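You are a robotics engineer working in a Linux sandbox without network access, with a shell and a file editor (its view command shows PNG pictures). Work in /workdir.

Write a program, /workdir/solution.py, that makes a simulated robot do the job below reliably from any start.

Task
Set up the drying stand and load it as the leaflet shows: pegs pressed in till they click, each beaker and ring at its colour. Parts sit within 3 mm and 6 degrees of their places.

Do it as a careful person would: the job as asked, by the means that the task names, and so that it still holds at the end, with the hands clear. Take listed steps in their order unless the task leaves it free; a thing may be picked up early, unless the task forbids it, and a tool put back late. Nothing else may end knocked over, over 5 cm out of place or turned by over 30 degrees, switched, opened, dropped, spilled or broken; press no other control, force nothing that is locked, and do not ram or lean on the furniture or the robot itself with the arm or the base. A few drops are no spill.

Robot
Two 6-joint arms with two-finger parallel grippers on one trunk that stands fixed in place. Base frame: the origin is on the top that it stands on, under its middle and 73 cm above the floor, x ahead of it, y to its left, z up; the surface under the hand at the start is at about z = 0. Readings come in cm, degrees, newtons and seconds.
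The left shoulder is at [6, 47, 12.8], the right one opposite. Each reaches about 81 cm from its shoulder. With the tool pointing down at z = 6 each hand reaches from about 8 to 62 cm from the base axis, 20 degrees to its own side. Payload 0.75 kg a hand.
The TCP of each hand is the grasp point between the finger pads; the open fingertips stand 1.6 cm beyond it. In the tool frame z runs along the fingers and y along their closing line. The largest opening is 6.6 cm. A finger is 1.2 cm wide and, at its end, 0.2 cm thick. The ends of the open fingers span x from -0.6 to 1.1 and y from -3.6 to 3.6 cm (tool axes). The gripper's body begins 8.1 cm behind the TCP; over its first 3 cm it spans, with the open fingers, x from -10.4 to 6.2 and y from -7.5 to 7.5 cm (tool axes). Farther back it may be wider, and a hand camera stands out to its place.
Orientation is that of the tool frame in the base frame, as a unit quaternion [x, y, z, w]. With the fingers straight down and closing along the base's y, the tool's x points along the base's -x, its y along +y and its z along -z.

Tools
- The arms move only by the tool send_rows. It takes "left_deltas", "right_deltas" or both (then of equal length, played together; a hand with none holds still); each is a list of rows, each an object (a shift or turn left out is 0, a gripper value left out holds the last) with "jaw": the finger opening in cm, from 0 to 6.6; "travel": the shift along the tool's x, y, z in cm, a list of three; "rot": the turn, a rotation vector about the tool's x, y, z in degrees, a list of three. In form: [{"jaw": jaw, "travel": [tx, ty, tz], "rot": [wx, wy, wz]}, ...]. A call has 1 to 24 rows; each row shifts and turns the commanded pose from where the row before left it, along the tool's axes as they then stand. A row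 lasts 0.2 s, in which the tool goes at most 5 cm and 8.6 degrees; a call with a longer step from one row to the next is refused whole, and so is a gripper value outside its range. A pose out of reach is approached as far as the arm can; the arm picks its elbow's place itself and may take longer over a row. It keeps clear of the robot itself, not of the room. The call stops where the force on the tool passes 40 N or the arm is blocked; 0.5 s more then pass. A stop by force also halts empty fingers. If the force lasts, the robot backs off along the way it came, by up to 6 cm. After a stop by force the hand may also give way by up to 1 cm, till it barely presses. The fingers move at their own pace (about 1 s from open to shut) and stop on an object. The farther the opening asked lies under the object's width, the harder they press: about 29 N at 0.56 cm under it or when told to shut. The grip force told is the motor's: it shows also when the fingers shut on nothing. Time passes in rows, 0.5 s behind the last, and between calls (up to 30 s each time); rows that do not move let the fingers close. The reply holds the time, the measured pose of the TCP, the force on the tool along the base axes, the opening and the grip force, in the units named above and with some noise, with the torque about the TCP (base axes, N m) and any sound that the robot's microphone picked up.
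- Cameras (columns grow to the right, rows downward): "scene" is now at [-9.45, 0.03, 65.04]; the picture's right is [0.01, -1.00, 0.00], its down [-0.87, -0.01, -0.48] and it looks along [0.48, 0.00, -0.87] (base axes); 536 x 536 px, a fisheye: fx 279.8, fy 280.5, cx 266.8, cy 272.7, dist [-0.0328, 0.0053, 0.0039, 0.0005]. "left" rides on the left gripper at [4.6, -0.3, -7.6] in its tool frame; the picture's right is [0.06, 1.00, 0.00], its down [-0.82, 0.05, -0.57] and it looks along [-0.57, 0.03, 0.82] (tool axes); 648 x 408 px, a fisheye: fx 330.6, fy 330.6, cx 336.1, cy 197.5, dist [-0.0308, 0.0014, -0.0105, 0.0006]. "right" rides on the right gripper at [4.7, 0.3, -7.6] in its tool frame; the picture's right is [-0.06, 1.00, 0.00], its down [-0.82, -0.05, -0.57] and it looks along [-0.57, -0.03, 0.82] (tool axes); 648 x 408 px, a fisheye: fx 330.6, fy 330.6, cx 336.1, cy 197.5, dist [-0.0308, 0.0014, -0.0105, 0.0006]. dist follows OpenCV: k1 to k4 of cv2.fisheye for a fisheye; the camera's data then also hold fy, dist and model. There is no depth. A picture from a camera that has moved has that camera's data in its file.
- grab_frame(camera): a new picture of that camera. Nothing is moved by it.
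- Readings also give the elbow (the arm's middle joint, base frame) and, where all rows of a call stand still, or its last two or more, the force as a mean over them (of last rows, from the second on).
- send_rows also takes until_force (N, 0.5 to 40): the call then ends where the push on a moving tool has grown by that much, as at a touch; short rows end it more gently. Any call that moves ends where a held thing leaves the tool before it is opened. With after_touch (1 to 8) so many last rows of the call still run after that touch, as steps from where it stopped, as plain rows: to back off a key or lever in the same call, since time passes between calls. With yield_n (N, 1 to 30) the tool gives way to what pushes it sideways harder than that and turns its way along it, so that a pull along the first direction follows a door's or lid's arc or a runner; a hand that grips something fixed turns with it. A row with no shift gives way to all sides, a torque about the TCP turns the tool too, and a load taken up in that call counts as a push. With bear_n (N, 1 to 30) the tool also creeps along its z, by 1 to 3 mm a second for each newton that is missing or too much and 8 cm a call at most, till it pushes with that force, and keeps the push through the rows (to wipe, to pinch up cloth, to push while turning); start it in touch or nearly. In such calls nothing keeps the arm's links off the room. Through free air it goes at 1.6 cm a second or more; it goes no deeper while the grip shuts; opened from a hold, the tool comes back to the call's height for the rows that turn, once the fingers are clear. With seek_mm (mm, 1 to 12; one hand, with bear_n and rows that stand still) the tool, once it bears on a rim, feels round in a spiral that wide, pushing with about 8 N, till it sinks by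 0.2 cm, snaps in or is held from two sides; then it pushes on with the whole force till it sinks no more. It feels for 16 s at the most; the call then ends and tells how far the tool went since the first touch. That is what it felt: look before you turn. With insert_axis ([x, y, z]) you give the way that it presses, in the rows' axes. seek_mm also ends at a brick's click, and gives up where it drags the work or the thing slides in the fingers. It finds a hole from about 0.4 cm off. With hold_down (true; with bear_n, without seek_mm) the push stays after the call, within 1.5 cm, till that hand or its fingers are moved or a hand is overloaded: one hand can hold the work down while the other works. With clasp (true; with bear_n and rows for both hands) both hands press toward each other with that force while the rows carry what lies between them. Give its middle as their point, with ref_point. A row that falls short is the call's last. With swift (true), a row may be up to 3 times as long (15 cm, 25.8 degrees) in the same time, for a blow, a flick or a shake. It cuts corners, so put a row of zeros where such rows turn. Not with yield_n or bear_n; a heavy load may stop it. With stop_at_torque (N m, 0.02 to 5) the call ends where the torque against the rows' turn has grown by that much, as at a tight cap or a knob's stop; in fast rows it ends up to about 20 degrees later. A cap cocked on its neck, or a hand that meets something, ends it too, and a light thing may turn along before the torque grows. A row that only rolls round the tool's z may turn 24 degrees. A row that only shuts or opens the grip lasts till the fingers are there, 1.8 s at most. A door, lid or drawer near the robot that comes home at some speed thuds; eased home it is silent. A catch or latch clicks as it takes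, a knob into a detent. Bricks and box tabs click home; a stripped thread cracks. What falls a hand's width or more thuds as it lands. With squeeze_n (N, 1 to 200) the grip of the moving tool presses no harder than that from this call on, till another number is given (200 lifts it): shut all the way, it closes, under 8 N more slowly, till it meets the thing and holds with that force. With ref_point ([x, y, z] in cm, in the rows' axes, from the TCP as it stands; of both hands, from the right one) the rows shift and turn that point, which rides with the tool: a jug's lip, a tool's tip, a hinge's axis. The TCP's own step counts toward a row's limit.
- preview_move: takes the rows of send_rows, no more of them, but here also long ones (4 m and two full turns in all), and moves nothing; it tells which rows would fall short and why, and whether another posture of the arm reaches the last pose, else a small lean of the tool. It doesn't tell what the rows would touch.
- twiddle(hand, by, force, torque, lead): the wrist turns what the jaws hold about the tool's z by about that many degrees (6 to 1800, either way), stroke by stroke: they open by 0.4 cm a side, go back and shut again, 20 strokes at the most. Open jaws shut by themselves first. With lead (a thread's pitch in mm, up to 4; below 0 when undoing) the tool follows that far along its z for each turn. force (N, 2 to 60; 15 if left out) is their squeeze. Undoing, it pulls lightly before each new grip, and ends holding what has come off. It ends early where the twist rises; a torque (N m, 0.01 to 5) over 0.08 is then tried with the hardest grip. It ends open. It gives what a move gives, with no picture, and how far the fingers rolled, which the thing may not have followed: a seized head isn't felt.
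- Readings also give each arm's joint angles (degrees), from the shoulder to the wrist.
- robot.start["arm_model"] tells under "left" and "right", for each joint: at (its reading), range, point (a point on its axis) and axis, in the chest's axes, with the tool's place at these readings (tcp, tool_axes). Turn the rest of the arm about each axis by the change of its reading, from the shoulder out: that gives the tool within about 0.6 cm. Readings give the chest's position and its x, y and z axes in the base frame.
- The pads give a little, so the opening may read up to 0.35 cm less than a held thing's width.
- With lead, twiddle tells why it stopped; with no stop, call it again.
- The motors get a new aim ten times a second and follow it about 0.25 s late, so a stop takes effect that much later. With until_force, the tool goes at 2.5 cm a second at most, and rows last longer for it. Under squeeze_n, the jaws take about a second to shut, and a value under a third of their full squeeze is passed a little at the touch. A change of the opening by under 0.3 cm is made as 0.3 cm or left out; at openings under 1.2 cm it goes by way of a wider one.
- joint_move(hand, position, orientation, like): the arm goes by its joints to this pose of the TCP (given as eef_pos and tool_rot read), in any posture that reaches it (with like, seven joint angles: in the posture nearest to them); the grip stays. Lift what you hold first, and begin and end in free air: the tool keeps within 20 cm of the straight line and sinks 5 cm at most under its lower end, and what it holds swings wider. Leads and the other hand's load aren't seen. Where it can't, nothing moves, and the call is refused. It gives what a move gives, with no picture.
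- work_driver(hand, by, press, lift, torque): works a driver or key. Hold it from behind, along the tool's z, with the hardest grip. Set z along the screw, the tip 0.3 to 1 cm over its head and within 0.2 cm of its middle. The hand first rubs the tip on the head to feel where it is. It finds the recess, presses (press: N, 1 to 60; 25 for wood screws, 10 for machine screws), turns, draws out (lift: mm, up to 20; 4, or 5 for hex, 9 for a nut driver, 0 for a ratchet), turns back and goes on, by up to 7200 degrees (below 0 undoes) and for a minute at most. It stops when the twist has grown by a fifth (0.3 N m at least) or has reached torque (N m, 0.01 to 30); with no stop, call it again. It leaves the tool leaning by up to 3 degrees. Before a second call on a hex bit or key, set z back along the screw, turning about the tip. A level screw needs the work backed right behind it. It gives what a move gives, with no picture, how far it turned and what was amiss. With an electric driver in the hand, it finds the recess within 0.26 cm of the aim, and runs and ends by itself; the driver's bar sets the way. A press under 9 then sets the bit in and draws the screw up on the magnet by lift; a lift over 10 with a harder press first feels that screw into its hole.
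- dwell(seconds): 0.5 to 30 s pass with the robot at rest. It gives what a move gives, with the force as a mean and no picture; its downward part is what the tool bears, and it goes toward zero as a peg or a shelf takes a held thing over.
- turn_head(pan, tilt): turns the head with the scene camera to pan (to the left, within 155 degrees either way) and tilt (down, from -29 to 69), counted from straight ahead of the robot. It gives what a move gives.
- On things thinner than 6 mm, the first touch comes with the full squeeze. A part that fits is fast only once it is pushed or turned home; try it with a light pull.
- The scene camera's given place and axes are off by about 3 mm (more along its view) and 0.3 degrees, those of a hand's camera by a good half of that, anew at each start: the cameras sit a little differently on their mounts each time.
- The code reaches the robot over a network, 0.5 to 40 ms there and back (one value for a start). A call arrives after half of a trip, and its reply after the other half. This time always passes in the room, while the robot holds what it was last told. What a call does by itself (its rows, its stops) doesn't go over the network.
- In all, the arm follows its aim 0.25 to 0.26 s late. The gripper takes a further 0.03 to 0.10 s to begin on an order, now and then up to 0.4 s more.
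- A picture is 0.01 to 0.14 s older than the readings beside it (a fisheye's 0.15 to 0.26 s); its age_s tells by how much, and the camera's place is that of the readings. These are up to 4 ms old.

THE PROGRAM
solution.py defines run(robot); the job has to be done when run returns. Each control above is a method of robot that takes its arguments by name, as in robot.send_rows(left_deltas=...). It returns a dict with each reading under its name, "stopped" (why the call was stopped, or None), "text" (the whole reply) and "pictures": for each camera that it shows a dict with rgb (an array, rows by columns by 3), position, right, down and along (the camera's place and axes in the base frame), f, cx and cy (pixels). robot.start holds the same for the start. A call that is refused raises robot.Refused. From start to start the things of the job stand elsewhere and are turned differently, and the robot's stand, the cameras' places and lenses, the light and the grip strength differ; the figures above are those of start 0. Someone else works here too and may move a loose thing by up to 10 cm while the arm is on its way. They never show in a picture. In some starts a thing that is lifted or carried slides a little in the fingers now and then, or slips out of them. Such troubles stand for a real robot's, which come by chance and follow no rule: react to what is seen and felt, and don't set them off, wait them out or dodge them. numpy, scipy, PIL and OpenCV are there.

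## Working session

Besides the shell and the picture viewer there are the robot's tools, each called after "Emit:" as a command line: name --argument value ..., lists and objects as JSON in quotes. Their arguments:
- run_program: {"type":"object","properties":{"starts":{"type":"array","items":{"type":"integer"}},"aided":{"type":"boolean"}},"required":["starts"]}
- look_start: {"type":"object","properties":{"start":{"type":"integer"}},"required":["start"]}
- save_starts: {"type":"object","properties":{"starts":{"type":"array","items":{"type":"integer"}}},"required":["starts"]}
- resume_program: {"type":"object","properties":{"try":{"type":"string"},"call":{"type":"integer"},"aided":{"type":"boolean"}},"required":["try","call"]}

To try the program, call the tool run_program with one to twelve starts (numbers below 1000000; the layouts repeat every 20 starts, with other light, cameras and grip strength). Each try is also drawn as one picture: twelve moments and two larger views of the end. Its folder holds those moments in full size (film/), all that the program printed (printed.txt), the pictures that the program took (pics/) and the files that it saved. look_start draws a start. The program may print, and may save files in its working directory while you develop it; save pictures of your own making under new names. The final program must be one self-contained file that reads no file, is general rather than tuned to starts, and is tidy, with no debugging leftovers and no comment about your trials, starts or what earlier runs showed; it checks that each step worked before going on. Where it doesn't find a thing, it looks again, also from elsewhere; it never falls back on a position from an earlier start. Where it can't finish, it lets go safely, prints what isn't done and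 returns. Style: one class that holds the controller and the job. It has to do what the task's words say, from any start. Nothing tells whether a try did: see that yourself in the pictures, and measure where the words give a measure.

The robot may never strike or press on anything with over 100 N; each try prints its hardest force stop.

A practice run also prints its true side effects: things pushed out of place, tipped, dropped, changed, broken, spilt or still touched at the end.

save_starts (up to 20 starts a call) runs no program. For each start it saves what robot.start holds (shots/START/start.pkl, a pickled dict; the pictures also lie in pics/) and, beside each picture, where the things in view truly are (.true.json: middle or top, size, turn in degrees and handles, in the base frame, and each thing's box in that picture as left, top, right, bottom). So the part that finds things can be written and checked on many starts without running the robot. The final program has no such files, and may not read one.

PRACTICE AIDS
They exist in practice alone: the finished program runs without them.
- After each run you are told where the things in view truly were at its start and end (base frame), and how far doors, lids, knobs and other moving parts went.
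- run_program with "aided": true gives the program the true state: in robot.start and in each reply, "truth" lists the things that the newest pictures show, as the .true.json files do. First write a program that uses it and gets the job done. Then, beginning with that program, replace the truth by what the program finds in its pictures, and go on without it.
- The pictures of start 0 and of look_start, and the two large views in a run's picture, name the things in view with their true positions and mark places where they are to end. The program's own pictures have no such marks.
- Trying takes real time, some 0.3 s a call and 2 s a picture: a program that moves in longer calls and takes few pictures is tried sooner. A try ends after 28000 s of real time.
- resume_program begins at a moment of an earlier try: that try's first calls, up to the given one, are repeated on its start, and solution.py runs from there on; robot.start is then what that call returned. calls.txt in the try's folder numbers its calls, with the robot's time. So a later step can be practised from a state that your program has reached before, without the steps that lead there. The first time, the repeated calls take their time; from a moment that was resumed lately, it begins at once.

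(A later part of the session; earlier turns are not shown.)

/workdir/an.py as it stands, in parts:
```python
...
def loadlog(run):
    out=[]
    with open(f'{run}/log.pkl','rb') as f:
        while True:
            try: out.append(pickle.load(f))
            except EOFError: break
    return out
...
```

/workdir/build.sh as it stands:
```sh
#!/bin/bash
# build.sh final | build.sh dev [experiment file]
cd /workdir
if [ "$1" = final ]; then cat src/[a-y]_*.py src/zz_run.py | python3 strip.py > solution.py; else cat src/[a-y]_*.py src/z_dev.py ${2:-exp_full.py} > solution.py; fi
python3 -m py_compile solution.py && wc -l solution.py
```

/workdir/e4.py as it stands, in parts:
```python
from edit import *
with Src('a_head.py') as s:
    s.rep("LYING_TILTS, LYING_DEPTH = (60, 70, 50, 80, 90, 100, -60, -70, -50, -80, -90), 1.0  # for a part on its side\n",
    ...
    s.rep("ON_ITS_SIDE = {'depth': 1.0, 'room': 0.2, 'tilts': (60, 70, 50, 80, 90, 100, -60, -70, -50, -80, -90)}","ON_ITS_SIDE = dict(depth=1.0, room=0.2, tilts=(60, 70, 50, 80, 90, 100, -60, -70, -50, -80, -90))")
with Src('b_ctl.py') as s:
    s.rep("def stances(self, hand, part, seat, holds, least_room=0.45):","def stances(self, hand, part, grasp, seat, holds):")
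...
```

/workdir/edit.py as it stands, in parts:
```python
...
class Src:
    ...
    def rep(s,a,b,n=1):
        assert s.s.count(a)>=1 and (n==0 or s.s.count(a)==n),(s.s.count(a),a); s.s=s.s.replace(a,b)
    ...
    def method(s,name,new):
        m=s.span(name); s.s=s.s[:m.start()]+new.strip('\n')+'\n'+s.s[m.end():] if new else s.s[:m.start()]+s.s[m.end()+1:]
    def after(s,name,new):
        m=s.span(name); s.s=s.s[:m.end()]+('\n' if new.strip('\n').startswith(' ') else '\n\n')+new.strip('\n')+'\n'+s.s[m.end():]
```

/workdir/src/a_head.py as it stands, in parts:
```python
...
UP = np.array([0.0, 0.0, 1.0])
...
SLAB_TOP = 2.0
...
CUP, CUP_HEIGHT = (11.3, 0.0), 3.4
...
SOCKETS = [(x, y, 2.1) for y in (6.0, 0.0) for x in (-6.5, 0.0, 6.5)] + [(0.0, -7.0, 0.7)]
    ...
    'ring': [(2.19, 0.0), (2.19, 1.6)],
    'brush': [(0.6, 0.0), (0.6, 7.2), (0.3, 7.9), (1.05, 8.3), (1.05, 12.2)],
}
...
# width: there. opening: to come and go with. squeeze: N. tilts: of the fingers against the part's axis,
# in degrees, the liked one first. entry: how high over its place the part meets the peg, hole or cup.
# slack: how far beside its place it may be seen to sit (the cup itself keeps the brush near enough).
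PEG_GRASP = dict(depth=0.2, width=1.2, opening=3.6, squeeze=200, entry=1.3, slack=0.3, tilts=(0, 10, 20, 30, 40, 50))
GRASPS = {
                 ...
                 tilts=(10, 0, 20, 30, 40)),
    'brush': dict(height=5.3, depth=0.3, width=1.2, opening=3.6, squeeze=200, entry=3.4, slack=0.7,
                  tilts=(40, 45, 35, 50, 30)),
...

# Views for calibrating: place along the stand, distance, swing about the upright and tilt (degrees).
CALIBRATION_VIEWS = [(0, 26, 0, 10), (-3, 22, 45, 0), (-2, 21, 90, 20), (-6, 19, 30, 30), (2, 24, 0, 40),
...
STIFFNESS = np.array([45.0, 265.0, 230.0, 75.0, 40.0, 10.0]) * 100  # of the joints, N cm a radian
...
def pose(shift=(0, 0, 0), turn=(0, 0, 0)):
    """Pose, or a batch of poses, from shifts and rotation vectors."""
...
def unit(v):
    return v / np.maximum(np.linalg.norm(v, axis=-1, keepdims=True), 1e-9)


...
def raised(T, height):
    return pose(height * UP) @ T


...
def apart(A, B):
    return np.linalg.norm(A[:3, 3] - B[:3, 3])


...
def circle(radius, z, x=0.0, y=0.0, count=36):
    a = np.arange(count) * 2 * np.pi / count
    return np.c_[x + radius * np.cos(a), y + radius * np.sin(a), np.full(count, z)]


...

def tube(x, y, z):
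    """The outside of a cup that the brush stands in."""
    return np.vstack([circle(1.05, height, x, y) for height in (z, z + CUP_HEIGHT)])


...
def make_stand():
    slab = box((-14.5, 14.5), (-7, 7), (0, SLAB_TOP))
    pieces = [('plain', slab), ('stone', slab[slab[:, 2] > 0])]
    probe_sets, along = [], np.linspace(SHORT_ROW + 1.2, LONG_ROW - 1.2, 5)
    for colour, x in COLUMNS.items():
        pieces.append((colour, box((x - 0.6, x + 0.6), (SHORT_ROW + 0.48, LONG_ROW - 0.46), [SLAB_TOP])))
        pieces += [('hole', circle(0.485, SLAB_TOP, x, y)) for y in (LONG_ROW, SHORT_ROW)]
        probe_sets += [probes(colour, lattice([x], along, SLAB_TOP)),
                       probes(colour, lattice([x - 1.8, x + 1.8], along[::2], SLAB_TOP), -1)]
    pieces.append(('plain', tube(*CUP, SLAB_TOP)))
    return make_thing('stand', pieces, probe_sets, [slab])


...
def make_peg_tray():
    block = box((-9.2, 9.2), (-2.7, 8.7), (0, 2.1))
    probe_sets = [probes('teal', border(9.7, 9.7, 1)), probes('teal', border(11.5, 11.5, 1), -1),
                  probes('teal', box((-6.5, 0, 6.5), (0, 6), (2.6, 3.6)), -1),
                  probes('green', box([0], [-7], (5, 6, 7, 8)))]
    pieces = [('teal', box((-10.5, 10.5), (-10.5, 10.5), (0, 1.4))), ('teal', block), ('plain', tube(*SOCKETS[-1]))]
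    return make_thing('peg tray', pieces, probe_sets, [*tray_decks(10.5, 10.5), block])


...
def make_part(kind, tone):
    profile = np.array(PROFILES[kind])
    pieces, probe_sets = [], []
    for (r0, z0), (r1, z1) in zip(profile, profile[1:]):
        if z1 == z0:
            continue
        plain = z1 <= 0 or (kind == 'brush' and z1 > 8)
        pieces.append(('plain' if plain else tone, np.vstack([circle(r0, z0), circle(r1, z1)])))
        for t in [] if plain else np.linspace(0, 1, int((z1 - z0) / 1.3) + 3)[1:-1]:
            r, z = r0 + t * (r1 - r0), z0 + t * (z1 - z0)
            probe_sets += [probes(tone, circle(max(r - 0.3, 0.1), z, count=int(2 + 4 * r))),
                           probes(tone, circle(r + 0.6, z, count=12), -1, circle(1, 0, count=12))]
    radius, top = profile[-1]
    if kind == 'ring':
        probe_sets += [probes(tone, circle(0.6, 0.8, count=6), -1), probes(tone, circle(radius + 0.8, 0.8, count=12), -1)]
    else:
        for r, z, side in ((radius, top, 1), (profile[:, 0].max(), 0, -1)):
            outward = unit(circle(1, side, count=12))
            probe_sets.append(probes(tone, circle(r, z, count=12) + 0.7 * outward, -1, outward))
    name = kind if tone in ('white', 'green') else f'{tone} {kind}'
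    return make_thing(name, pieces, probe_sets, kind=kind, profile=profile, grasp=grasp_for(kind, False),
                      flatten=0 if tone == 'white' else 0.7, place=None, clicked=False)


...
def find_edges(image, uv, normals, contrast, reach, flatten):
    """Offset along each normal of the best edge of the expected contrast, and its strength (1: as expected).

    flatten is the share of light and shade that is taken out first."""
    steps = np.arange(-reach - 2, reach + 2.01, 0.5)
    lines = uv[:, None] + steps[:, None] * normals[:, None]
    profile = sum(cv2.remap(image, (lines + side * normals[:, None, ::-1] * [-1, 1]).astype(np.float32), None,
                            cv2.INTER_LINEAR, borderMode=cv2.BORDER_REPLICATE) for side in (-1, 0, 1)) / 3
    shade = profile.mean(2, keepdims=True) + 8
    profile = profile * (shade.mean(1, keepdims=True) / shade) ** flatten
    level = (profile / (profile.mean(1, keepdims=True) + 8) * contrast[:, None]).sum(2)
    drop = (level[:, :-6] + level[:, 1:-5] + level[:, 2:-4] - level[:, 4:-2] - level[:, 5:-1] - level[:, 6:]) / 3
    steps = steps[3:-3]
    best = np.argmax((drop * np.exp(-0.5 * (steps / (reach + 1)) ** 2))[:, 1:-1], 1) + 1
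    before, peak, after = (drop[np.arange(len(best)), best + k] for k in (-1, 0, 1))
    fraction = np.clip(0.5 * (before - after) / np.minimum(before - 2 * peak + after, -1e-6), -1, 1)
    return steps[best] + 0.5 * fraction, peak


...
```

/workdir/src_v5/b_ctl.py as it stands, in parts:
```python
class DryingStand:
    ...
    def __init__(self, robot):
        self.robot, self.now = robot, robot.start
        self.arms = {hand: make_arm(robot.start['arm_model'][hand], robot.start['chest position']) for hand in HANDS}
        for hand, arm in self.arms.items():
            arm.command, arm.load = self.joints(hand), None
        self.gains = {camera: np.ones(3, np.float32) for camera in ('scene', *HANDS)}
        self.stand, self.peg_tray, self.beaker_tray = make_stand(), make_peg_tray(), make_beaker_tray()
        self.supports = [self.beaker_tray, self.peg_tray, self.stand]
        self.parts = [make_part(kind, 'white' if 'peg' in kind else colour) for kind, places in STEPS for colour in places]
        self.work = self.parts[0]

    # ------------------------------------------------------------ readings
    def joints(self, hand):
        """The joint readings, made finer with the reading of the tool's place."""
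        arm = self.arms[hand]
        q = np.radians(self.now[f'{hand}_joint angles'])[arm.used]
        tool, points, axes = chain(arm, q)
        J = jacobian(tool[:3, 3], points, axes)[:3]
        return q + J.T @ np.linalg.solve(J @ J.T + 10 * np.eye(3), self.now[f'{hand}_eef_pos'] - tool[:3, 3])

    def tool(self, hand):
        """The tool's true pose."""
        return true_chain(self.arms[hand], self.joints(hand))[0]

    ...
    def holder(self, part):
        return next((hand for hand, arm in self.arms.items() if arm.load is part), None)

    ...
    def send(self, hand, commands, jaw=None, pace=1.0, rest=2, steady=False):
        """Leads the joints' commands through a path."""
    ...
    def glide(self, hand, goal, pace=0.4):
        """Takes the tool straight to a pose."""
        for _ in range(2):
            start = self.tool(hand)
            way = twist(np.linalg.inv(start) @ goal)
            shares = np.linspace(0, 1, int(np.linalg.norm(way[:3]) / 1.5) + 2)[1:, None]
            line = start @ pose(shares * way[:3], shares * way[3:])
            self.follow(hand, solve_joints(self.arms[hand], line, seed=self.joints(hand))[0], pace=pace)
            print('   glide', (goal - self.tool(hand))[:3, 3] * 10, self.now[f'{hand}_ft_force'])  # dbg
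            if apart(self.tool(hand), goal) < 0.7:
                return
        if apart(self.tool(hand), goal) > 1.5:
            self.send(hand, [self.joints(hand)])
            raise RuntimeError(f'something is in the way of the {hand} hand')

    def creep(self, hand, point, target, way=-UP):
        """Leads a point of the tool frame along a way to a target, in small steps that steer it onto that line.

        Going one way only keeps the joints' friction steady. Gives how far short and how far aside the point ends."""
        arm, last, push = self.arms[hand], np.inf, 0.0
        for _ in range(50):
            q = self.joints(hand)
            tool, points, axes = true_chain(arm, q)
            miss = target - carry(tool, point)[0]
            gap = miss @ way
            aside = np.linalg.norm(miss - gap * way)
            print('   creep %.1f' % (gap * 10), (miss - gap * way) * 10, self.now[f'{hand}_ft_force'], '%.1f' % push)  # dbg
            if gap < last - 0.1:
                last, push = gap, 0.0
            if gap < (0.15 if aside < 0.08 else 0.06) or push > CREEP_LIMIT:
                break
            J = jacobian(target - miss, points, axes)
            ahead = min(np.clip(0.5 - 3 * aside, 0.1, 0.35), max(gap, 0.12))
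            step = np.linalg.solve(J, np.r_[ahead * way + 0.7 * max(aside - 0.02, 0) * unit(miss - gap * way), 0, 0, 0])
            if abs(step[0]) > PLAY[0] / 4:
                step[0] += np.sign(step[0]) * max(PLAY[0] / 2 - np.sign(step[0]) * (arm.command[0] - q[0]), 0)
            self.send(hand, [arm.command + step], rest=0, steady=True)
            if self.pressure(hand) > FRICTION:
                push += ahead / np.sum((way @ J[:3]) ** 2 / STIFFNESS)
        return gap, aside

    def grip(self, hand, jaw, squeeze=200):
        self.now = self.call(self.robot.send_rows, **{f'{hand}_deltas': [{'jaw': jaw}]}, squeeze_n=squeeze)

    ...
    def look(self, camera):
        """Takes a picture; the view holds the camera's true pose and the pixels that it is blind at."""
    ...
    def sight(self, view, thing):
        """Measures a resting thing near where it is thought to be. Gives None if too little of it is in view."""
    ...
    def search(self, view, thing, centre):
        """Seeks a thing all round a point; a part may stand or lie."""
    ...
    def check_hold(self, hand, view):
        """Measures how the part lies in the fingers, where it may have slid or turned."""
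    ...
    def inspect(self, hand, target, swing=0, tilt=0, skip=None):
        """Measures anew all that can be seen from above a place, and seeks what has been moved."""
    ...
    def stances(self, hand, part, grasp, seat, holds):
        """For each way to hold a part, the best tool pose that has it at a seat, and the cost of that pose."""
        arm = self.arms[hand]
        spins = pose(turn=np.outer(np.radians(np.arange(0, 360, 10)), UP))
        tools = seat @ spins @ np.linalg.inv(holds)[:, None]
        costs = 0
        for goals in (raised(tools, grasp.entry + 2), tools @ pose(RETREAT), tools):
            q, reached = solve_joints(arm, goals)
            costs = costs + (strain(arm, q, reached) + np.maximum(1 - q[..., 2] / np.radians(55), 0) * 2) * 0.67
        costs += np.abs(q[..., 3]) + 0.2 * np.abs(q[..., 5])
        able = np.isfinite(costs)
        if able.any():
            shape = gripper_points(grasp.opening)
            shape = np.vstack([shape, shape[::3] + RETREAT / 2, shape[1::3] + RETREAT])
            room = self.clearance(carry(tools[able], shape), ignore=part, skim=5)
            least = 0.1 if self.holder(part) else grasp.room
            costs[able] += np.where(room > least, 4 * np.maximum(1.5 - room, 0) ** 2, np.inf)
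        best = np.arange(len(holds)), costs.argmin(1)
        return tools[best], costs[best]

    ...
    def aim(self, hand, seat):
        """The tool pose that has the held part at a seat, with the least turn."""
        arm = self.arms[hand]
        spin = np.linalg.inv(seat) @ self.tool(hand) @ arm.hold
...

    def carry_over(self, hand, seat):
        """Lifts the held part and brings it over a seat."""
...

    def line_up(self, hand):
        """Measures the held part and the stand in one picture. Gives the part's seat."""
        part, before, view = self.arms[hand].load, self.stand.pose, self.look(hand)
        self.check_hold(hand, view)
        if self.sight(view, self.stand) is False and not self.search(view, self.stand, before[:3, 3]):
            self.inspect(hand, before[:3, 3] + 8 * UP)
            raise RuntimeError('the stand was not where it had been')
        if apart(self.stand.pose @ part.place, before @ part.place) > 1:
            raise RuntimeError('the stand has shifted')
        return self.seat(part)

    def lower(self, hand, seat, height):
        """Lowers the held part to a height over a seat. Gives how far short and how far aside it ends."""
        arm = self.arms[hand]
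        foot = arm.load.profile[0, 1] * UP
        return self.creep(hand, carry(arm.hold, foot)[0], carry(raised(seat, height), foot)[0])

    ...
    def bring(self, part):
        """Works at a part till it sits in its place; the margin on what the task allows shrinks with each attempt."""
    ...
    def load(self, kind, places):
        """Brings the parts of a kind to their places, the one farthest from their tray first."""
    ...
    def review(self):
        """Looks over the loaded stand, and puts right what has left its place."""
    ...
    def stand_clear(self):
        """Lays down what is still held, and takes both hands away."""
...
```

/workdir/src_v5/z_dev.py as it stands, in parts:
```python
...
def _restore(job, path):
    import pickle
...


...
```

```bash
cd /workdir && python3 - <<'E'
from edit import Src
with Src('a_head.py') as s:
    s.rep("'brush': [(0.6, 0.0), (0.6, 7.2), (0.3, 7.9),","'brush': [(0.48, 0.0), (0.6, 0.12), (0.6, 7.2), (0.3, 7.85),")
    s.rep("flatten=0 if tone == 'white' else 0.7,","flatten={'white': 0, 'green': -0.8}.get(tone, 0.7),")
    s.rep("flatten is the share of light and shade that is taken out first.","flatten is the share of light and shade that is taken out first; below 0, it undoes the picture's gamma.")
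    s.rep('''def tube(x, y, z):
    """The outside of a cup that the brush stands in."""
    return np.vstack([circle(1.05, height, x, y) for height in (z, z + CUP_HEIGHT)])''','''def tube(x, y, z, height):
    """The outside of a cup that the brush stands in."""
    return np.vstack([circle(1.05, z, x, y), circle(1.05, z + height, x, y)])''')
    s.rep("tube(*CUP, SLAB_TOP)","tube(*CUP, SLAB_TOP, CUP_HEIGHT)")
    s.rep("tube(*SOCKETS[-1])","tube(*SOCKETS[-1], 2.8)")
    s.method('strain','''
def strain(arm, q, reached, give=0):
    """A cost for postures near the arm's limits, endless beyond them; elbow and wrist may stretch by give degrees more."""
    lowest = np.maximum(arm.limits[:, 0], np.radians([-180, -180, 22 - give, -120, 12 - give, -180]))
    room = np.degrees(np.minimum(q - lowest, arm.limits[:, 1] - q)).min(-1)
    return np.where(reached & (room > 3), np.maximum(1 - room / 20, 0) ** 2 * 4, np.inf)
''')
    s.rep("""# in degrees, the liked one first. entry: how high over its place the part meets the peg, hole or cup.
# slack: how far beside its place it may be seen to sit (the cup itself keeps the brush near enough).""",
"""# in degrees, the liked one first. entry: how high over its place the part meets the peg, hole or cup.
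# guided: the height from which the hole or cup leads it. slack: how far beside its place it may be seen
# to sit (the cup itself keeps the brush near enough).""")
    s.rep("PEG_GRASP = dict(depth=0.2, width=1.2, opening=3.6, squeeze=200, entry=1.3, slack=0.3, tilts=(0, 10, 20, 30, 40, 50))",
          "PEG_GRASP = dict(depth=0.2, width=1.2, opening=3.6, squeeze=200, entry=1.3, guided=0.6, slack=0.3,\n                 tilts=(0, 10, 20, 30, 40, 50))")
    s.rep("squeeze=200, entry=3.4, slack=0.7,","squeeze=200, entry=3.4, guided=2.4, slack=0.7,")
    s.rep("# Views for calibrating:","""# Where the brush feels for the cup's mouth: away from the hand camera, and to the left of that.
MOUTH_OFFSETS = [(0, 0), (0.25, 0), (-0.25, 0), (0, 0.25), (0, -0.25)]

# Views for calibrating:""")
with Src('b_ctl.py') as s:
    s.rep("        self.work = self.parts[0]\n","        self.work, self.stand_confirmed = self.parts[0], False\n")
    s.after('send','''
    def relax(self, hand):
        """Commands the joints to where they are, so that the tool no longer pushes on anything."""
        self.send(hand, [self.joints(hand)])
''')
    s.rep("""            self.send(hand, [self.joints(hand)])
            raise""","""            self.relax(hand)
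            raise""")
    s.rep("""steady=True)
        self.send(hand, [self.joints(hand)])
""","""steady=True)
""")
    s.rep("""                push += ahead / np.sum((way @ J[:3]) ** 2 / STIFFNESS)
        return gap, aside""","""                push += ahead / np.sum((way @ J[:3]) ** 2 / STIFFNESS)
        if gap > 0.25:
            self.relax(hand)
        return gap, aside""")
    s.rep("""        arm = self.arms[hand]
        spins =""","""        arm, held = self.arms[hand], bool(self.holder(part))
        spins =""")
    s.rep("(strain(arm, q, reached) + np.maximum(1 - q","(strain(arm, q, reached, 8 * held) + np.maximum(1 - q")
    s.rep("""            least = 0.1 if self.holder(part) else grasp.room
            costs[able] += np.where(room > least, 4""","""            costs[able] += np.where(room > (0.1 if held else grasp.room), 4""")
    s.method('line_up','''
    def line_up(self, hand):
        """Measures the held part and the stand in one picture. Gives the part's seat.

        If the stand can't be made out from there, it is looked at from above before the next attempt."""
        part, before, view = self.arms[hand].load, self.stand.pose, self.look(hand)
        self.check_hold(hand, view)
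        lost = self.sight(view, self.stand) is False and not self.stand_confirmed
        if lost and not self.search(view, self.stand, before[:3, 3]):
            view = self.inspect(hand, before[:3, 3] + 8 * UP)
            self.stand_confirmed = bool(view and self.sight(view, self.stand))
            raise RuntimeError('the stand could not be made out')
        if apart(self.seat(part), before @ part.place) > 1:
            raise RuntimeError('the stand has shifted')
        return self.seat(part)
''')
    s.rep("""        arm = self.arms[hand]
        self.grip(hand, arm.load.grasp.opening)
""","""        arm = self.arms[hand]
        self.relax(hand)
        self.grip(hand, arm.load.grasp.opening)
""")
    s.method('insert','''
    def thread(self, hand, seat):
        """Lowers a beaker or ring over its peg onto the slab, anew if it lands beside its place."""
        part = self.arms[hand].load
        for attempt in range(3):
            self.glide(hand, raised(self.aim(hand, seat), 2), 0.3)
            seat = seat if attempt else self.line_up(hand)
            gap, aside = self.lower(hand, seat, 0.1)
            if aside < 0.6 * part.grasp.slack:
                break
        return gap < 0.25

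    def enter(self, hand, seat):
        """Lowers a peg's pin into its hole, or the brush into its cup; the brush feels about for the mouth."""
        part = self.arms[hand].load
        self.lower(hand, seat, part.grasp.entry + 0.35)
        seat = self.line_up(hand)
        if 'peg' in part.kind:
            return self.lower(hand, seat, part.grasp.guided)[0] < 0.25
        ahead = unit(self.tool(hand)[:3, 2] * [1, 1, 0])
        for away, left in MOUTH_OFFSETS:
            aimed = pose(away * ahead + left * np.cross(UP, ahead)) @ seat
            if self.lower(hand, aimed, part.grasp.guided)[0] < 0.25:
                self.relax(hand)
                aimed[:2, 3] = part.pose[:2, 3]
                return self.lower(hand, aimed, 0.1)[0] < 1.5
            self.glide(hand, raised(self.tool(hand), 1), 0.3)
        return False

    def insert(self, hand):
        """Brings the held part over its place on the stand and lowers it there; a peg till its pin is in the hole."""
        part = self.arms[hand].load
        self.carry_over(hand, self.seat(part))
        seat = self.line_up(hand)
        self.glide(hand, raised(self.aim(hand, seat), part.grasp.entry + 1), 0.3)
        lowered = self.thread(hand, seat) if part.kind in ('beaker', 'ring') else self.enter(hand, seat)
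        self.stand_confirmed = False
        if not lowered:
            raise RuntimeError(f'the {part.name} did not go into its place')
''')
E
cat > exp_b.py <<'E'


def EXPERIMENT(job, robot):
    import glob
    best = None
    for run, call in RESUMES:
        import pickle
        with open(f'/workdir/runs/{run}/log.pkl', 'rb') as f:
            while True:
                n, name, kw, d = pickle.load(f)
                if n == call: break
        miss = sum(np.abs(np.subtract(d[k], robot.start[k])).sum() for k in ('left_eef_pos', 'right_eef_pos') if k in d)
        if best is None or miss < best[0]: best = (miss, run, call)
    print('The state', best)
    _restore(job, f'/workdir/runs/{best[1]}/state_{best[2]}.pkl')
    job.stand_confirmed = False
    part = job.parts[-1]; fresh = make_part('brush', 'green')
    for k in ('pieces', 'probes', 'profile', 'flatten', 'grasp'): setattr(part, k, getattr(fresh, k))
    part.place = pose((*CUP, SLAB_TOP)); job.peg_tray.pieces = make_peg_tray().pieces
    try:
        job.bring(part); job.review()
    except RuntimeError as e: print('Giving up', e)
    job.stand_clear()

RESUMES = [('014_start41', 480), ('014_start49', 476), ('014_start53', 461)]
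E
for s in 41 49 53; do grep -B2 -m1 "PICK brush" runs/014_start$s/dbg.txt; done
```

```text
   sight peg tray 0.99 117 [ 2.14 -2.94  0.19  0.03 -0.02 -0.03]
   (state 481 )
PICK brush right 35 4.1
   sight peg tray 0.97 118 [ 1.67 -3.21  0.13 -0.08 -0.02  0.15]
   (state 476 )
PICK brush right 35 4.3
   sight peg tray 0.99 118 [ 0.83 -1.35  0.04 -0.07  0.01  0.34]
   (state 462 )
PICK brush right 40 4.9
```

```bash
cd /workdir && sed -i "s/^RESUMES = .*/RESUMES = [('014_start41', 481), ('014_start49', 476), ('014_start53', 462)]/" exp_b.py && ./build.sh dev exp_b.py && python3 - <<'E'
from dv import *
log={n:(name,d) for n,name,kw,d in loadlog('runs/014_start41')}
print(log[481][0],list(log[481][1]))
E
sed -n 478,484p runs/014_start41/calls.txt | cut -c1-150
```

```text
1468 solution.py
grab_frame ['stopped', 'text', 'taken', 'truth', 'pictures']
478 511.0 s grab_frame
479 514.6 s send_rows
480 517.5 s send_rows
481 517.5 s grab_frame
482 523.5 s send_rows
483 523.5 s grab_frame
484 525.2 s send_rows
```

```bash
cd /workdir && sed -i "s/if n == call: break/if n == call - 1: break/" exp_b.py && ./build.sh dev exp_b.py
```

```text
1468 solution.py
```

Emit:
resume_program --try "014_start53" --call 461 --aided true

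```text
start 53: the program ran to its end; ended at 554 s after 41 calls; force stops 0; side effects: none; picture: runs/015_start53/film.png
truly, at the start (base frame, cm): stone drying stand base middle [28.8, -2.6, 2.7], turned -161.0 degrees; pink beaker middle [38.3, 20.6, 4.6], turned -86.0 degrees; pink beaker ring middle [29.4, 27.5, 1.5], turned -86.0 degrees; yellow beaker middle [37.2, 35.7, 4.6], turned -86.0 degrees; yellow beaker ring middle [29.9, 20.4, 1.5], turned -86.0 degrees; blue beaker middle [37.8, 28.2, 4.6], turned -86.0 degrees; blue beaker ring middle [28.9, 34.7, 1.5], turned -86.0 degrees; small green brush middle [27.0, -28.5, 6.8], turned -90.0 degrees; long drying peg middle [40.0, -22.0, 4.8], turned -90.0 degrees; short drying peg middle [34.0, -22.0, 3.6], turned -90.0 degrees; long drying peg middle [40.0, -28.5, 4.8], turned -90.0 degrees; short drying peg middle [34.0, -28.5, 3.6], turned -90.0 degrees; long drying peg middle [40.0, -35.0, 4.8], turned -90.0 degrees; short drying peg middle [34.0, -35.0, 3.6], turned -90.0 degrees; teal peg tray middle [34.0, -28.5, 1.7], turned -90.0 degrees; white beaker tray middle [33.6, 27.9, 0.7], turned -86.0 degrees
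truly, at the end (base frame, cm): stone drying stand base middle [28.8, -2.6, 2.7], turned -161.0 degrees; pink beaker middle [39.5, -2.5, 5.9], turned -66.0 degrees; pink beaker ring middle [37.3, 4.3, 2.8], turned -87.0 degrees; yellow beaker middle [32.4, -4.8, 5.9], turned -167.0 degrees; yellow beaker ring middle [30.0, 1.8, 2.8], turned -77.0 degrees; blue beaker middle [25.1, -7.1, 5.9], turned -108.0 degrees; blue beaker ring middle [23.0, -0.4, 2.8], turned -115.0 degrees; small green brush middle [18.1, -6.3, 8.1], turned 168.0 degrees; long drying peg middle [32.3, -4.8, 4.9], turned -74.0 degrees; short drying peg middle [37.3, 4.3, 3.7], turned -95.0 degrees; long drying peg middle [25.2, -7.3, 4.9], turned -61.0 degrees; short drying peg middle [22.9, -0.6, 3.7], turned -63.0 degrees; long drying peg middle [39.5, -2.3, 4.9], turned -61.0 degrees; short drying peg middle [30.1, 1.8, 3.7], turned -35.0 degrees; white beaker tray middle [33.6, 27.9, 0.7], turned -86.0 degrees; teal peg tray middle [33.5, -28.7, 1.7], turned -90.0 degrees
The state (np.float64(0.05000000000000426), '014_start53', 462)
The try took 66 s, cpu 2 s
```

```bash
cd /workdir && grep -v REVIEW runs/015_start53/dbg.txt | cut -c1-150 | head -70
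```

```text
The state (np.float64(0.05000000000000426), '014_start53', 462)
   (state 0 )
PICK brush right 30 5.0
[2 right]
   sight brush 1.00 32 [-0.53 -0.66  0.45  0.02  0.12  0.  ]
   glide [-1.48 -0.44 -1.64] [9.5, 5.0, -1.6]
   creep 12.2 [-0.42 -0.53  0.24] [9.5, 5.0, -1.6] 0.0
   creep 9.5 [-0.45  0.12  0.26] [8.3, 4.5, -1.7] 0.0
   creep 6.7 [ 0.26 -0.89 -0.15] [9.0, 4.7, -3.7] 0.0
   creep 4.9 [ 0.22 -0.22 -0.13] [8.1, 4.7, -1.3] 0.0
   creep 1.7 [ 0.23  0.04 -0.13] [8.0, 3.7, -1.2] 0.0
   creep -0.2 [ 0.27 -0.35 -0.16] [7.5, 4.1, 0.1] 0.0
   gripped 1.17 28.9
   (state 9 )
   glide [ 0.71 -0.27 -0.38] [0.7, 1.7, -7.1]
[11 right]
   hold brush 1.00 67 [-0.63 -0.4   0.55 -0.03  0.17  0.  ] 1.17
[13 right]
   hold brush 0.89 48 [ 0.03 -0.03 -0.42 -0.2   0.11 -0.  ] 1.17
   sight stand 0.83 83 [-0.41  0.28 -0.1   0.04 -0.03  0.21]
   glide [ 1.67 -0.73  1.31] [-0.4, 1.4, 4.7]
   creep 5.2 [ 1.89 -0.67  0.  ] [-0.4, 1.4, 4.7] 0.0
   creep 4.5 [ 1.67 -0.01  0.  ] [-0.7, 1.1, 5.4] 0.7
   creep 2.9 [ 0.43 -0.25  0.  ] [-2.0, 0.0, 2.9] 0.7
   creep 0.1 [-0.16 -0.09  0.  ] [-1.0, 0.5, 4.6] 2.0
[18 right]
   hold brush 0.90 35 [-0.38 -0.81  0.18  0.16  0.1  -0.  ] 1.17
   sight stand 0.96 74 [-0.4   0.03  0.01  0.04  0.03  0.08]
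   creep 13.8 [-0.26 -0.84  0.  ] [-1.0, 0.5, 4.6] 0.0
   creep 12.0 [-0.78 -0.47  0.  ] [0.8, 0.3, 3.8] 0.0
   creep 9.3 [ 0.61 -0.52  0.  ] [0.3, 0.9, 4.9] 1.5
   creep 7.3 [ 0.27 -0.13  0.  ] [0.1, 1.7, 4.1] 1.8
   creep 3.0 [ 0.04 -0.09  0.  ] [-0.1, 0.7, 5.4] 2.4
   creep 0.5 [-0.24  0.32  0.  ] [-0.3, 1.3, 5.2] 2.0
   creep 23.4 [0. 0. 0.] [-1.3, -1.8, -0.6] 0.0
   creep 23.6 [-0.38 -0.52  0.  ] [-0.7, -0.8, 4.4] 2.4
   creep 22.1 [-0.52 -0.77  0.  ] [-0.2, 0.7, 5.2] 4.5
   creep 19.3 [-0.31 -0.45  0.  ] [0.2, 2.1, 3.8] 0.0
   creep 16.6 [-0.88 -0.45  0.  ] [0.6, 0.5, 4.8] 2.3
   creep 14.9 [-0.72 -0.22  0.  ] [0.3, 0.8, 4.5] 1.4
   creep 11.7 [-1.28 -0.19  0.  ] [0.7, 0.3, 4.5] 1.9
   creep 10.9 [-0.17 -0.1   0.  ] [0.9, 0.1, 5.1] 0.8
   creep 7.0 [-0.22  0.55  0.  ] [1.6, 1.6, 3.9] 0.8
   creep 4.4 [-0.    0.46  0.  ] [0.6, 1.2, 5.5] 2.2
   creep 0.9 [-0.18  0.48  0.  ] [1.1, -0.1, 4.2] 2.4
   before read [ 0.55 -0.03  1.93] lean [-0.22  0.16] e [ 0.14  0.52  0.43  0.63 -0.46 -0.7 ] [1.1, -0.1, 4.2]
   glide [ 1.23 -0.3  -0.92] [2.0, 8.9, -2.6]
[38 right]
   sight stand 0.82 28 [ 0.77  0.98  0.35 -0.04 -0.09 -0.17]
   sight brush 1.00 24 [-0.06  1.49 -1.39 -0.17  0.07  0.  ]
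   PLACED brush True False [1.21 1.38 0.4 ] lean 0.2
[40 right]
   sight stand 0.91 146 [-0.46 -0.78  0.01  0.06  0.1   0.04]
   sight pink beaker 0.96 23 [-0.26  0.14 -0.01  0.5  -0.14 -0.  ]
   sight yellow beaker 1.00 75 [-0.22  0.22 -0.94 -0.17  0.38 -0.  ]
   sight blue beaker 0.88 44 [-1.27  0.49 -0.16  0.15  0.69 -0.  ]
   sight pink ring 0.96 26 [ 0.62 -0.53 -0.05 -0.21  0.04 -0.  ]
   sight yellow ring 0.72 29 [ 0.37 -0.29 -0.04 -0.03  0.02 -0.  ]
   sight blue ring 0.90 37 [-1.27  0.82 -0.22  0.25  0.08  0.  ]
The try took 66 s, cpu 2 s
```

Emit:
resume_program --try "014_start41" --call 480 --aided true

```text
start 41: the program ran to its end; ended at 570 s after 45 calls; force stops 0; side effects: none; picture: runs/016_start41/film.png
truly, at the start (base frame, cm): stone drying stand base middle [30.5, 1.2, 2.7], turned -25.0 degrees; pink beaker middle [37.4, 20.2, 4.6], turned -90.0 degrees; pink beaker ring middle [28.9, 27.7, 1.5], turned -90.0 degrees; yellow beaker middle [37.3, 35.4, 4.6], turned -90.0 degrees; yellow beaker ring middle [28.9, 20.5, 1.5], turned -90.0 degrees; blue beaker middle [37.3, 27.8, 4.6], turned -90.0 degrees; blue beaker ring middle [28.9, 34.9, 1.5], turned -90.0 degrees; small green brush middle [25.5, -28.5, 6.8], turned -86.0 degrees; long drying peg middle [38.1, -21.1, 4.8], turned -86.0 degrees; short drying peg middle [32.1, -21.6, 3.6], turned -86.0 degrees; long drying peg middle [38.5, -27.6, 4.8], turned -86.0 degrees; short drying peg middle [32.5, -28.0, 3.6], turned -86.0 degrees; long drying peg middle [39.0, -34.1, 4.8], turned -86.0 degrees; short drying peg middle [33.0, -34.5, 3.6], turned -86.0 degrees; teal peg tray middle [32.5, -28.0, 1.7], turned -86.0 degrees; white beaker tray middle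 [33.1, 27.7, 0.7], turned -90.0 degrees
truly, at the end (base frame, cm): stone drying stand base middle [30.5, 1.2, 2.7], turned -25.0 degrees; pink beaker middle [22.6, 8.4, 5.9], turned -115.0 degrees; pink beaker ring middle [19.7, 2.1, 2.8], turned -23.0 degrees; yellow beaker middle [29.5, 5.1, 5.9], turned -125.0 degrees; yellow beaker ring middle [26.5, -1.0, 2.8], turned -5.0 degrees; blue beaker middle [36.3, 2.0, 5.9], turned -101.0 degrees; blue beaker ring middle [33.3, -4.4, 2.8], turned -39.0 degrees; small green brush middle [40.7, -3.7, 8.1], turned 65.0 degrees; short drying peg middle [26.5, -1.2, 3.7], turned -69.0 degrees; short drying peg middle [33.4, -4.4, 3.7], turned -66.0 degrees; short drying peg middle [19.6, 2.1, 3.7], turned -39.0 degrees; teal peg tray middle [32.1, -28.3, 1.7], turned -86.0 degrees; white beaker tray middle [33.1, 27.7, 0.7], turned -90.0 degrees; yellow t-shirt middle [38.3, 53.5, 1.1], its own corners (two of the hem, then the upper outer ends) [[49.3, 56.3, 1.3], [49.2, 48.7, 0.8], [41.3, 46.9, 0.9], [41.3, 59.8, 1.1]], the middle of its top edge [49.5, 54.0, 0.9], 28% lying open
The state (np.float64(0.04999999999999716), '014_start41', 481)
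The try took 84 s, cpu 2 s
```

Emit:
resume_program --try "014_start49" --call 475 --aided true

```text
start 49: the program ran to its end; ended at 628 s after 56 calls; force stops 0; side effects: none; picture: runs/017_start49/film.png
truly, at the start (base frame, cm): stone drying stand base middle [31.3, -3.4, 2.7], turned -14.0 degrees; pink beaker middle [37.0, 20.5, 4.6], turned -96.0 degrees; pink beaker ring middle [29.5, 28.9, 1.5], turned -96.0 degrees; yellow beaker middle [38.7, 35.6, 4.6], turned -96.0 degrees; yellow beaker ring middle [28.7, 21.8, 1.5], turned -96.0 degrees; blue beaker middle [37.8, 28.0, 4.6], turned -96.0 degrees; blue beaker ring middle [30.3, 36.1, 1.5], turned -96.0 degrees; small green brush middle [26.5, -28.3, 6.8], turned -88.0 degrees; long drying peg middle [39.2, -21.4, 4.8], turned -88.0 degrees; short drying peg middle [33.2, -21.6, 3.6], turned -88.0 degrees; long drying peg middle [39.4, -27.9, 4.8], turned -88.0 degrees; short drying peg middle [33.4, -28.1, 3.6], turned -88.0 degrees; long drying peg middle [39.7, -34.4, 4.8], turned -88.0 degrees; short drying peg middle [33.7, -34.6, 3.6], turned -88.0 degrees; teal peg tray middle [33.4, -28.1, 1.7], turned -88.0 degrees; white beaker tray middle [33.7, 28.5, 0.7], turned -96.0 degrees
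truly, at the end (base frame, cm): stone drying stand base middle [31.3, -3.4, 2.7], turned -14.0 degrees; pink beaker middle [22.2, 2.0, 5.9], turned -119.0 degrees; pink beaker ring middle [20.4, -4.8, 2.8], turned -140.0 degrees; yellow beaker middle [29.5, 0.3, 5.9], turned -130.0 degrees; yellow beaker ring middle [27.9, -6.5, 2.8], turned -129.0 degrees; blue beaker middle [36.9, -1.5, 5.9], turned -88.0 degrees; blue beaker ring middle [35.2, -8.3, 2.8], turned -161.0 degrees; small green brush middle [42.3, -6.1, 8.1], turned 57.0 degrees; long drying peg middle [22.1, 2.1, 4.9], turned -52.0 degrees; short drying peg middle [20.5, -4.7, 3.7], turned -65.0 degrees; long drying peg middle [29.5, 0.3, 4.9], turned -63.0 degrees; short drying peg middle [35.2, -8.3, 3.7], turned -84.0 degrees; long drying peg middle [36.9, -1.5, 4.9], turned -62.0 degrees; short drying peg middle [27.9, -6.5, 3.7], turned -45.0 degrees; teal peg tray middle [32.8, -28.4, 1.7], turned -88.0 degrees; white beaker tray middle [33.7, 28.5, 0.7], turned -96.0 degrees
The state (np.float64(0.03000000000000469), '014_start49', 476)
Setback: the stand could not be made out
The try took 104 s, cpu 4 s
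```

```bash
cd /workdir && for r in 016_start41 017_start49; do echo "== $r"; awk '/gripped/{f=1} f' runs/$r/dbg.txt | grep -v REVIEW | cut -c1-130 | head -64; done; python3 score.py 015 016 017 | grep -E "runs|brush"
```

```text
== 016_start41
   gripped 1.18 29.7
   (state 9 )
   glide [ 0.39  0.65 -0.77] [-0.1, 0.2, -6.7]
[11 right]
   hold brush 1.00 69 [ 1.21  0.74  0.11  0.1   0.23 -0.  ] 1.18
[14 right]
   hold brush 1.00 57 [ 0.3   0.01  0.16  0.12  0.39 -0.  ] 1.18
   sight stand 1.00 36 [-0.17  0.07  0.   -0.01  0.03  0.05]
   glide [-0.73 -1.36 -2.55] [-0.2, 1.0, 5.0]
   creep 9.1 [-0.79 -1.86  0.  ] [-0.2, 1.0, 5.0] 0.0
   creep 8.0 [-0.68 -1.26  0.  ] [0.8, 1.9, 5.0] 0.4
   creep 6.4 [-0.29 -0.73  0.  ] [1.1, 1.0, 4.4] 0.4
   creep 4.2 [-0.29  0.32  0.  ] [0.2, 0.8, 4.4] 1.2
   creep 1.7 [-0.05  0.8   0.  ] [0.2, 0.1, 5.0] 1.6
   creep -0.1 [-0.62  0.49  0.  ] [0.4, 1.6, 4.1] 0.8
[21 right]
   hold brush 1.00 48 [ 0.21 -0.17 -0.1   0.03 -0.14 -0.  ] 1.18
   sight stand 1.00 38 [ 0.41 -0.5  -0.06 -0.02  0.03  0.09]
   creep 13.4 [-0.62 -0.11  0.  ] [0.4, 1.6, 4.1] 0.0
   creep 10.8 [-0.27  0.41  0.  ] [0.4, 1.0, 4.0] 0.0
   creep 7.1 [-0.69  0.37  0.  ] [0.7, -0.1, 3.8] 0.0
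   creep 4.4 [-0.09  0.14  0.  ] [1.2, 0.6, 4.0] 0.0
   creep 0.3 [-0.63 -0.5   0.  ] [-0.1, 0.5, 3.8] 0.0
   creep 22.9 [0. 0. 0.] [-1.8, -1.9, -1.6] 0.0
   creep 23.5 [-0.54 -0.43  0.  ] [0.8, 0.4, 1.9] 0.0
   creep 23.0 [-0.67 -1.13  0.  ] [1.6, 0.5, 4.5] 1.3
   creep 22.1 [-0.48 -1.    0.  ] [1.2, 2.2, 3.5] 1.3
   creep 20.7 [ 0.12 -0.16  0.  ] [2.0, 1.8, 3.8] 1.3
   creep 19.0 [-0.5  -0.69  0.  ] [0.9, 0.8, 4.5] 1.6
   creep 16.7 [-0.35 -0.48  0.  ] [0.2, 0.7, 3.9] 0.0
   creep 13.8 [-0.15 -0.31  0.  ] [0.5, 1.5, 4.6] 1.4
   creep 9.4 [ 0.2  -0.27  0.  ] [0.2, 0.5, 4.5] 1.6
   creep 6.9 [ 0.11 -0.39  0.  ] [0.6, 0.7, 5.0] 1.6
   creep 3.2 [ 0.25 -0.35  0.  ] [0.4, 1.2, 3.8] 0.0
   creep 0.5 [-0.34 -0.27  0.  ] [0.2, 1.8, 4.8] 1.5
   before read [0.89 1.08 1.51] lean [-0.38 -1.32] e [-0.17  0.56  0.66  0.78 -0.35 -0.94] [0.2, 1.8, 4.8]
   glide [ 0.6  -1.19  0.9 ] [6.8, 10.6, -3.4]
[41 right]
   sight stand 0.97 73 [-0.05  0.27 -0.26  0.08  0.13 -0.01]
   sight brush 1.00 28 [-0.27  0.65 -1.09  0.24 -0.15 -0.  ]
   PLACED brush True False [0.27 0.91 0.2 ] lean 1.5
[44 left]
   sight stand 0.94 158 [-0.31  0.01 -0.71  0.05 -0.02  0.02]
   sight yellow beaker 0.90 66 [-0.1   0.4   1.44  0.46  0.08  0.  ]
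   sight blue beaker 0.86 42 [ 0.55  0.44 -0.31  0.13 -0.26 -0.  ]
   sight pink ring 0.90 27 [ 0.22 -0.64 -0.54  0.25  0.08 -0.  ]
   sight yellow ring 0.76 34 [-0.48 -0.31 -0.09  0.12  0.01  0.  ]
   sight blue ring 0.78 28 [-0.84 -0.5   0.16  0.02  0.   -0.  ]
The try took 84 s, cpu 2 s
== 017_start49
   gripped 1.17 33.6
   (state 9 )
   glide [-0.43  0.54 -0.59] [0.8, -0.6, -6.0]
[11 right]
   hold brush 0.99 66 [ 0.65  0.09 -0.46  0.67  0.4  -0.  ] 1.17
[14 right]
   hold brush 0.93 55 [ 0.13 -0.08  0.23  0.03  0.09 -0.  ] 1.17
   sight stand 0.62 18 [ 0.28 -0.16 -0.   -0.    0.01 -0.1 ]
   glide [-1.55 -0.73 -0.72] [1.3, 1.9, 3.8]
   creep 7.2 [-1.57 -0.72  0.  ] [1.3, 1.9, 3.8] 0.0
   creep 5.4 [-0.07 -0.86  0.  ] [1.3, 1.3, 4.0] 0.0
   creep 4.2 [ 0.2  -0.92  0.  ] [0.5, 0.2, 4.7] 1.1
   creep 1.7 [ 0.76 -0.28  0.  ] [1.4, 1.4, 3.6] 0.0
   creep 0.1 [ 0.64 -0.91  0.  ] [0.4, 1.5, 4.8] 0.8
[20 right]
   hold brush 0.98 47 [ 0.18 -0.11 -0.29 -0.03 -0.15 -0.  ] 1.17
   sight stand 0.43 16 [-0.13 -0.59 -0.1  -0.    0.   -0.01]
   search stand 0.00 0 None
[22 right]
   sight stand 0.91 132 [-0.63  0.03 -0.31  0.01 -0.05  0.25]
   sight pink beaker 1.00 61 [ 0.13 -0.38  0.16  0.19  0.52  0.  ]
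   sight yellow beaker 1.00 28 [ 1.35 -1.75 -0.11  0.16  0.49  0.  ]
   sight yellow ring 0.96 27 [ 0.04  0.65  0.31  0.24  0.24 -0.  ]
   sight blue ring 0.82 32 [ 0.43  0.21 -0.77  0.25 -0.39 -0.  ]
   sight stand 0.92 131 [ 0.04  0.   -0.03  0.01 -0.01 -0.02]
Setback: the stand could not be made out
   (state 23 )
   (state 23 )
[24 right]
   hold brush 0.76 52 [-0.78  0.28  0.12 -0.16 -0.54 -0.  ] 1.17
[26 right]
   hold brush 0.83 58 [-0.46  0.08 -0.1   0.08  0.63 -0.  ] 1.17
   sight stand 0.56 14 [ 0.22 -0.81 -0.09 -0.01  0.01 -0.02]
   glide [ 0.37 -1.56 -1.54] [0.7, 1.4, 4.2]
   creep 8.0 [ 0.48 -1.75  0.  ] [0.7, 1.4, 4.2] 0.0
   creep 5.5 [ 0.9  -0.57  0.  ] [0.4, 2.3, 3.7] 0.0
   creep 3.8 [ 0.33 -0.15  0.  ] [-1.5, -0.5, 3.4] 0.0
   creep 0.8 [ 0.35 -0.17  0.  ] [1.4, 1.2, 5.0] 1.6
[31 right]
   hold brush 1.00 49 [ 1.1  -0.11  0.08 -0.02  0.13 -0.  ] 1.17
   sight stand 0.47 17 [-0.16 -0.13 -0.03 -0.    0.03 -0.25]
   creep 14.4 [-0.34 -1.02  0.  ] [1.4, 1.2, 5.0] 0.0
   creep 13.6 [-0.58 -1.17  0.  ] [0.1, 1.2, 4.4] 0.8
   creep 11.9 [-0.58  0.03  0.  ] [1.3, 2.1, 4.6] 1.3
   creep 7.8 [-0.31  0.59  0.  ] [1.3, 1.1, 4.6] 1.5
   creep 5.0 [-0.57  0.23  0.  ] [2.2, 0.9, 4.9] 1.4
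   creep 2.5 [-0.46 -0.64  0.  ] [1.5, 1.3, 4.9] 1.5
   creep 0.1 [-0.61 -0.59  0.  ] [2.1, 1.6, 4.8] 1.1
   creep 22.8 [0. 0. 0.] [3.6, 3.5, 1.7] 0.0
   creep 22.5 [-0.49 -0.64  0.  ] [1.9, 1.8, 4.1] 1.6
   creep 20.9 [ 0.03 -0.8   0.  ] [1.7, 1.3, 4.3] 2.8
   creep 18.3 [ 0.24 -0.79  0.  ] [0.9, 1.0, 3.5] 0.0
   creep 16.8 [ 0.65 -0.27  0.  ] [1.8, 2.1, 5.2] 1.2
   creep 14.7 [ 0.79 -0.26  0.  ] [1.0, 1.4, 3.9] 0.0
   creep 12.3 [ 0.48 -0.78  0.  ] [1.1, 1.0, 4.5] 1.2
   creep 10.3 [ 0.39 -0.35  0.  ] [1.2, 1.5, 4.5] 1.0
   creep 7.2 [ 0.55 -0.71  0.  ] [0.1, 1.7, 5.4] 1.6
   creep 4.0 [ 0.3  -0.52  0.  ] [1.0, 1.0, 3.6] 0.0
   creep 1.5 [ 0.1  -0.51  0.  ] [1.1, 2.1, 4.9] 1.5
   creep -0.9 [ 0.13 -0.68  0.  ] [-0.4, 0.9, 4.6] 0.7
   before read [0.63 1.51 0.09] lean [-0.23 -0.88] e [-0.39  0.41  0.2   0.28 -0.03 -0.42] [-0.4, 0.9, 4.6]
   glide [0.6  1.32 2.92] [7.8, 8.6, -3.2]
[53 right]
   sight stand 0.61 34 [-0.27  0.5   0.37 -0.17 -0.08 -0.36]
runs/015_start53
   small green brush        [0.22 0.15] z [2.0, 14.2] tilt 0 call 40
runs/016_start41
   small green brush        [ 0.15 -1.3 ] z [2.0, 14.2] tilt 0 call 44
runs/017_start49
   small green brush        [0.26 0.41] z [2.0, 14.2] tilt 0 call 55
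```

```bash
cd /workdir && ./build.sh dev && df -h /workdir | tail -1
```

```text
1447 solution.py
/dev/vda        252G  2.9G   79G   4% /
```

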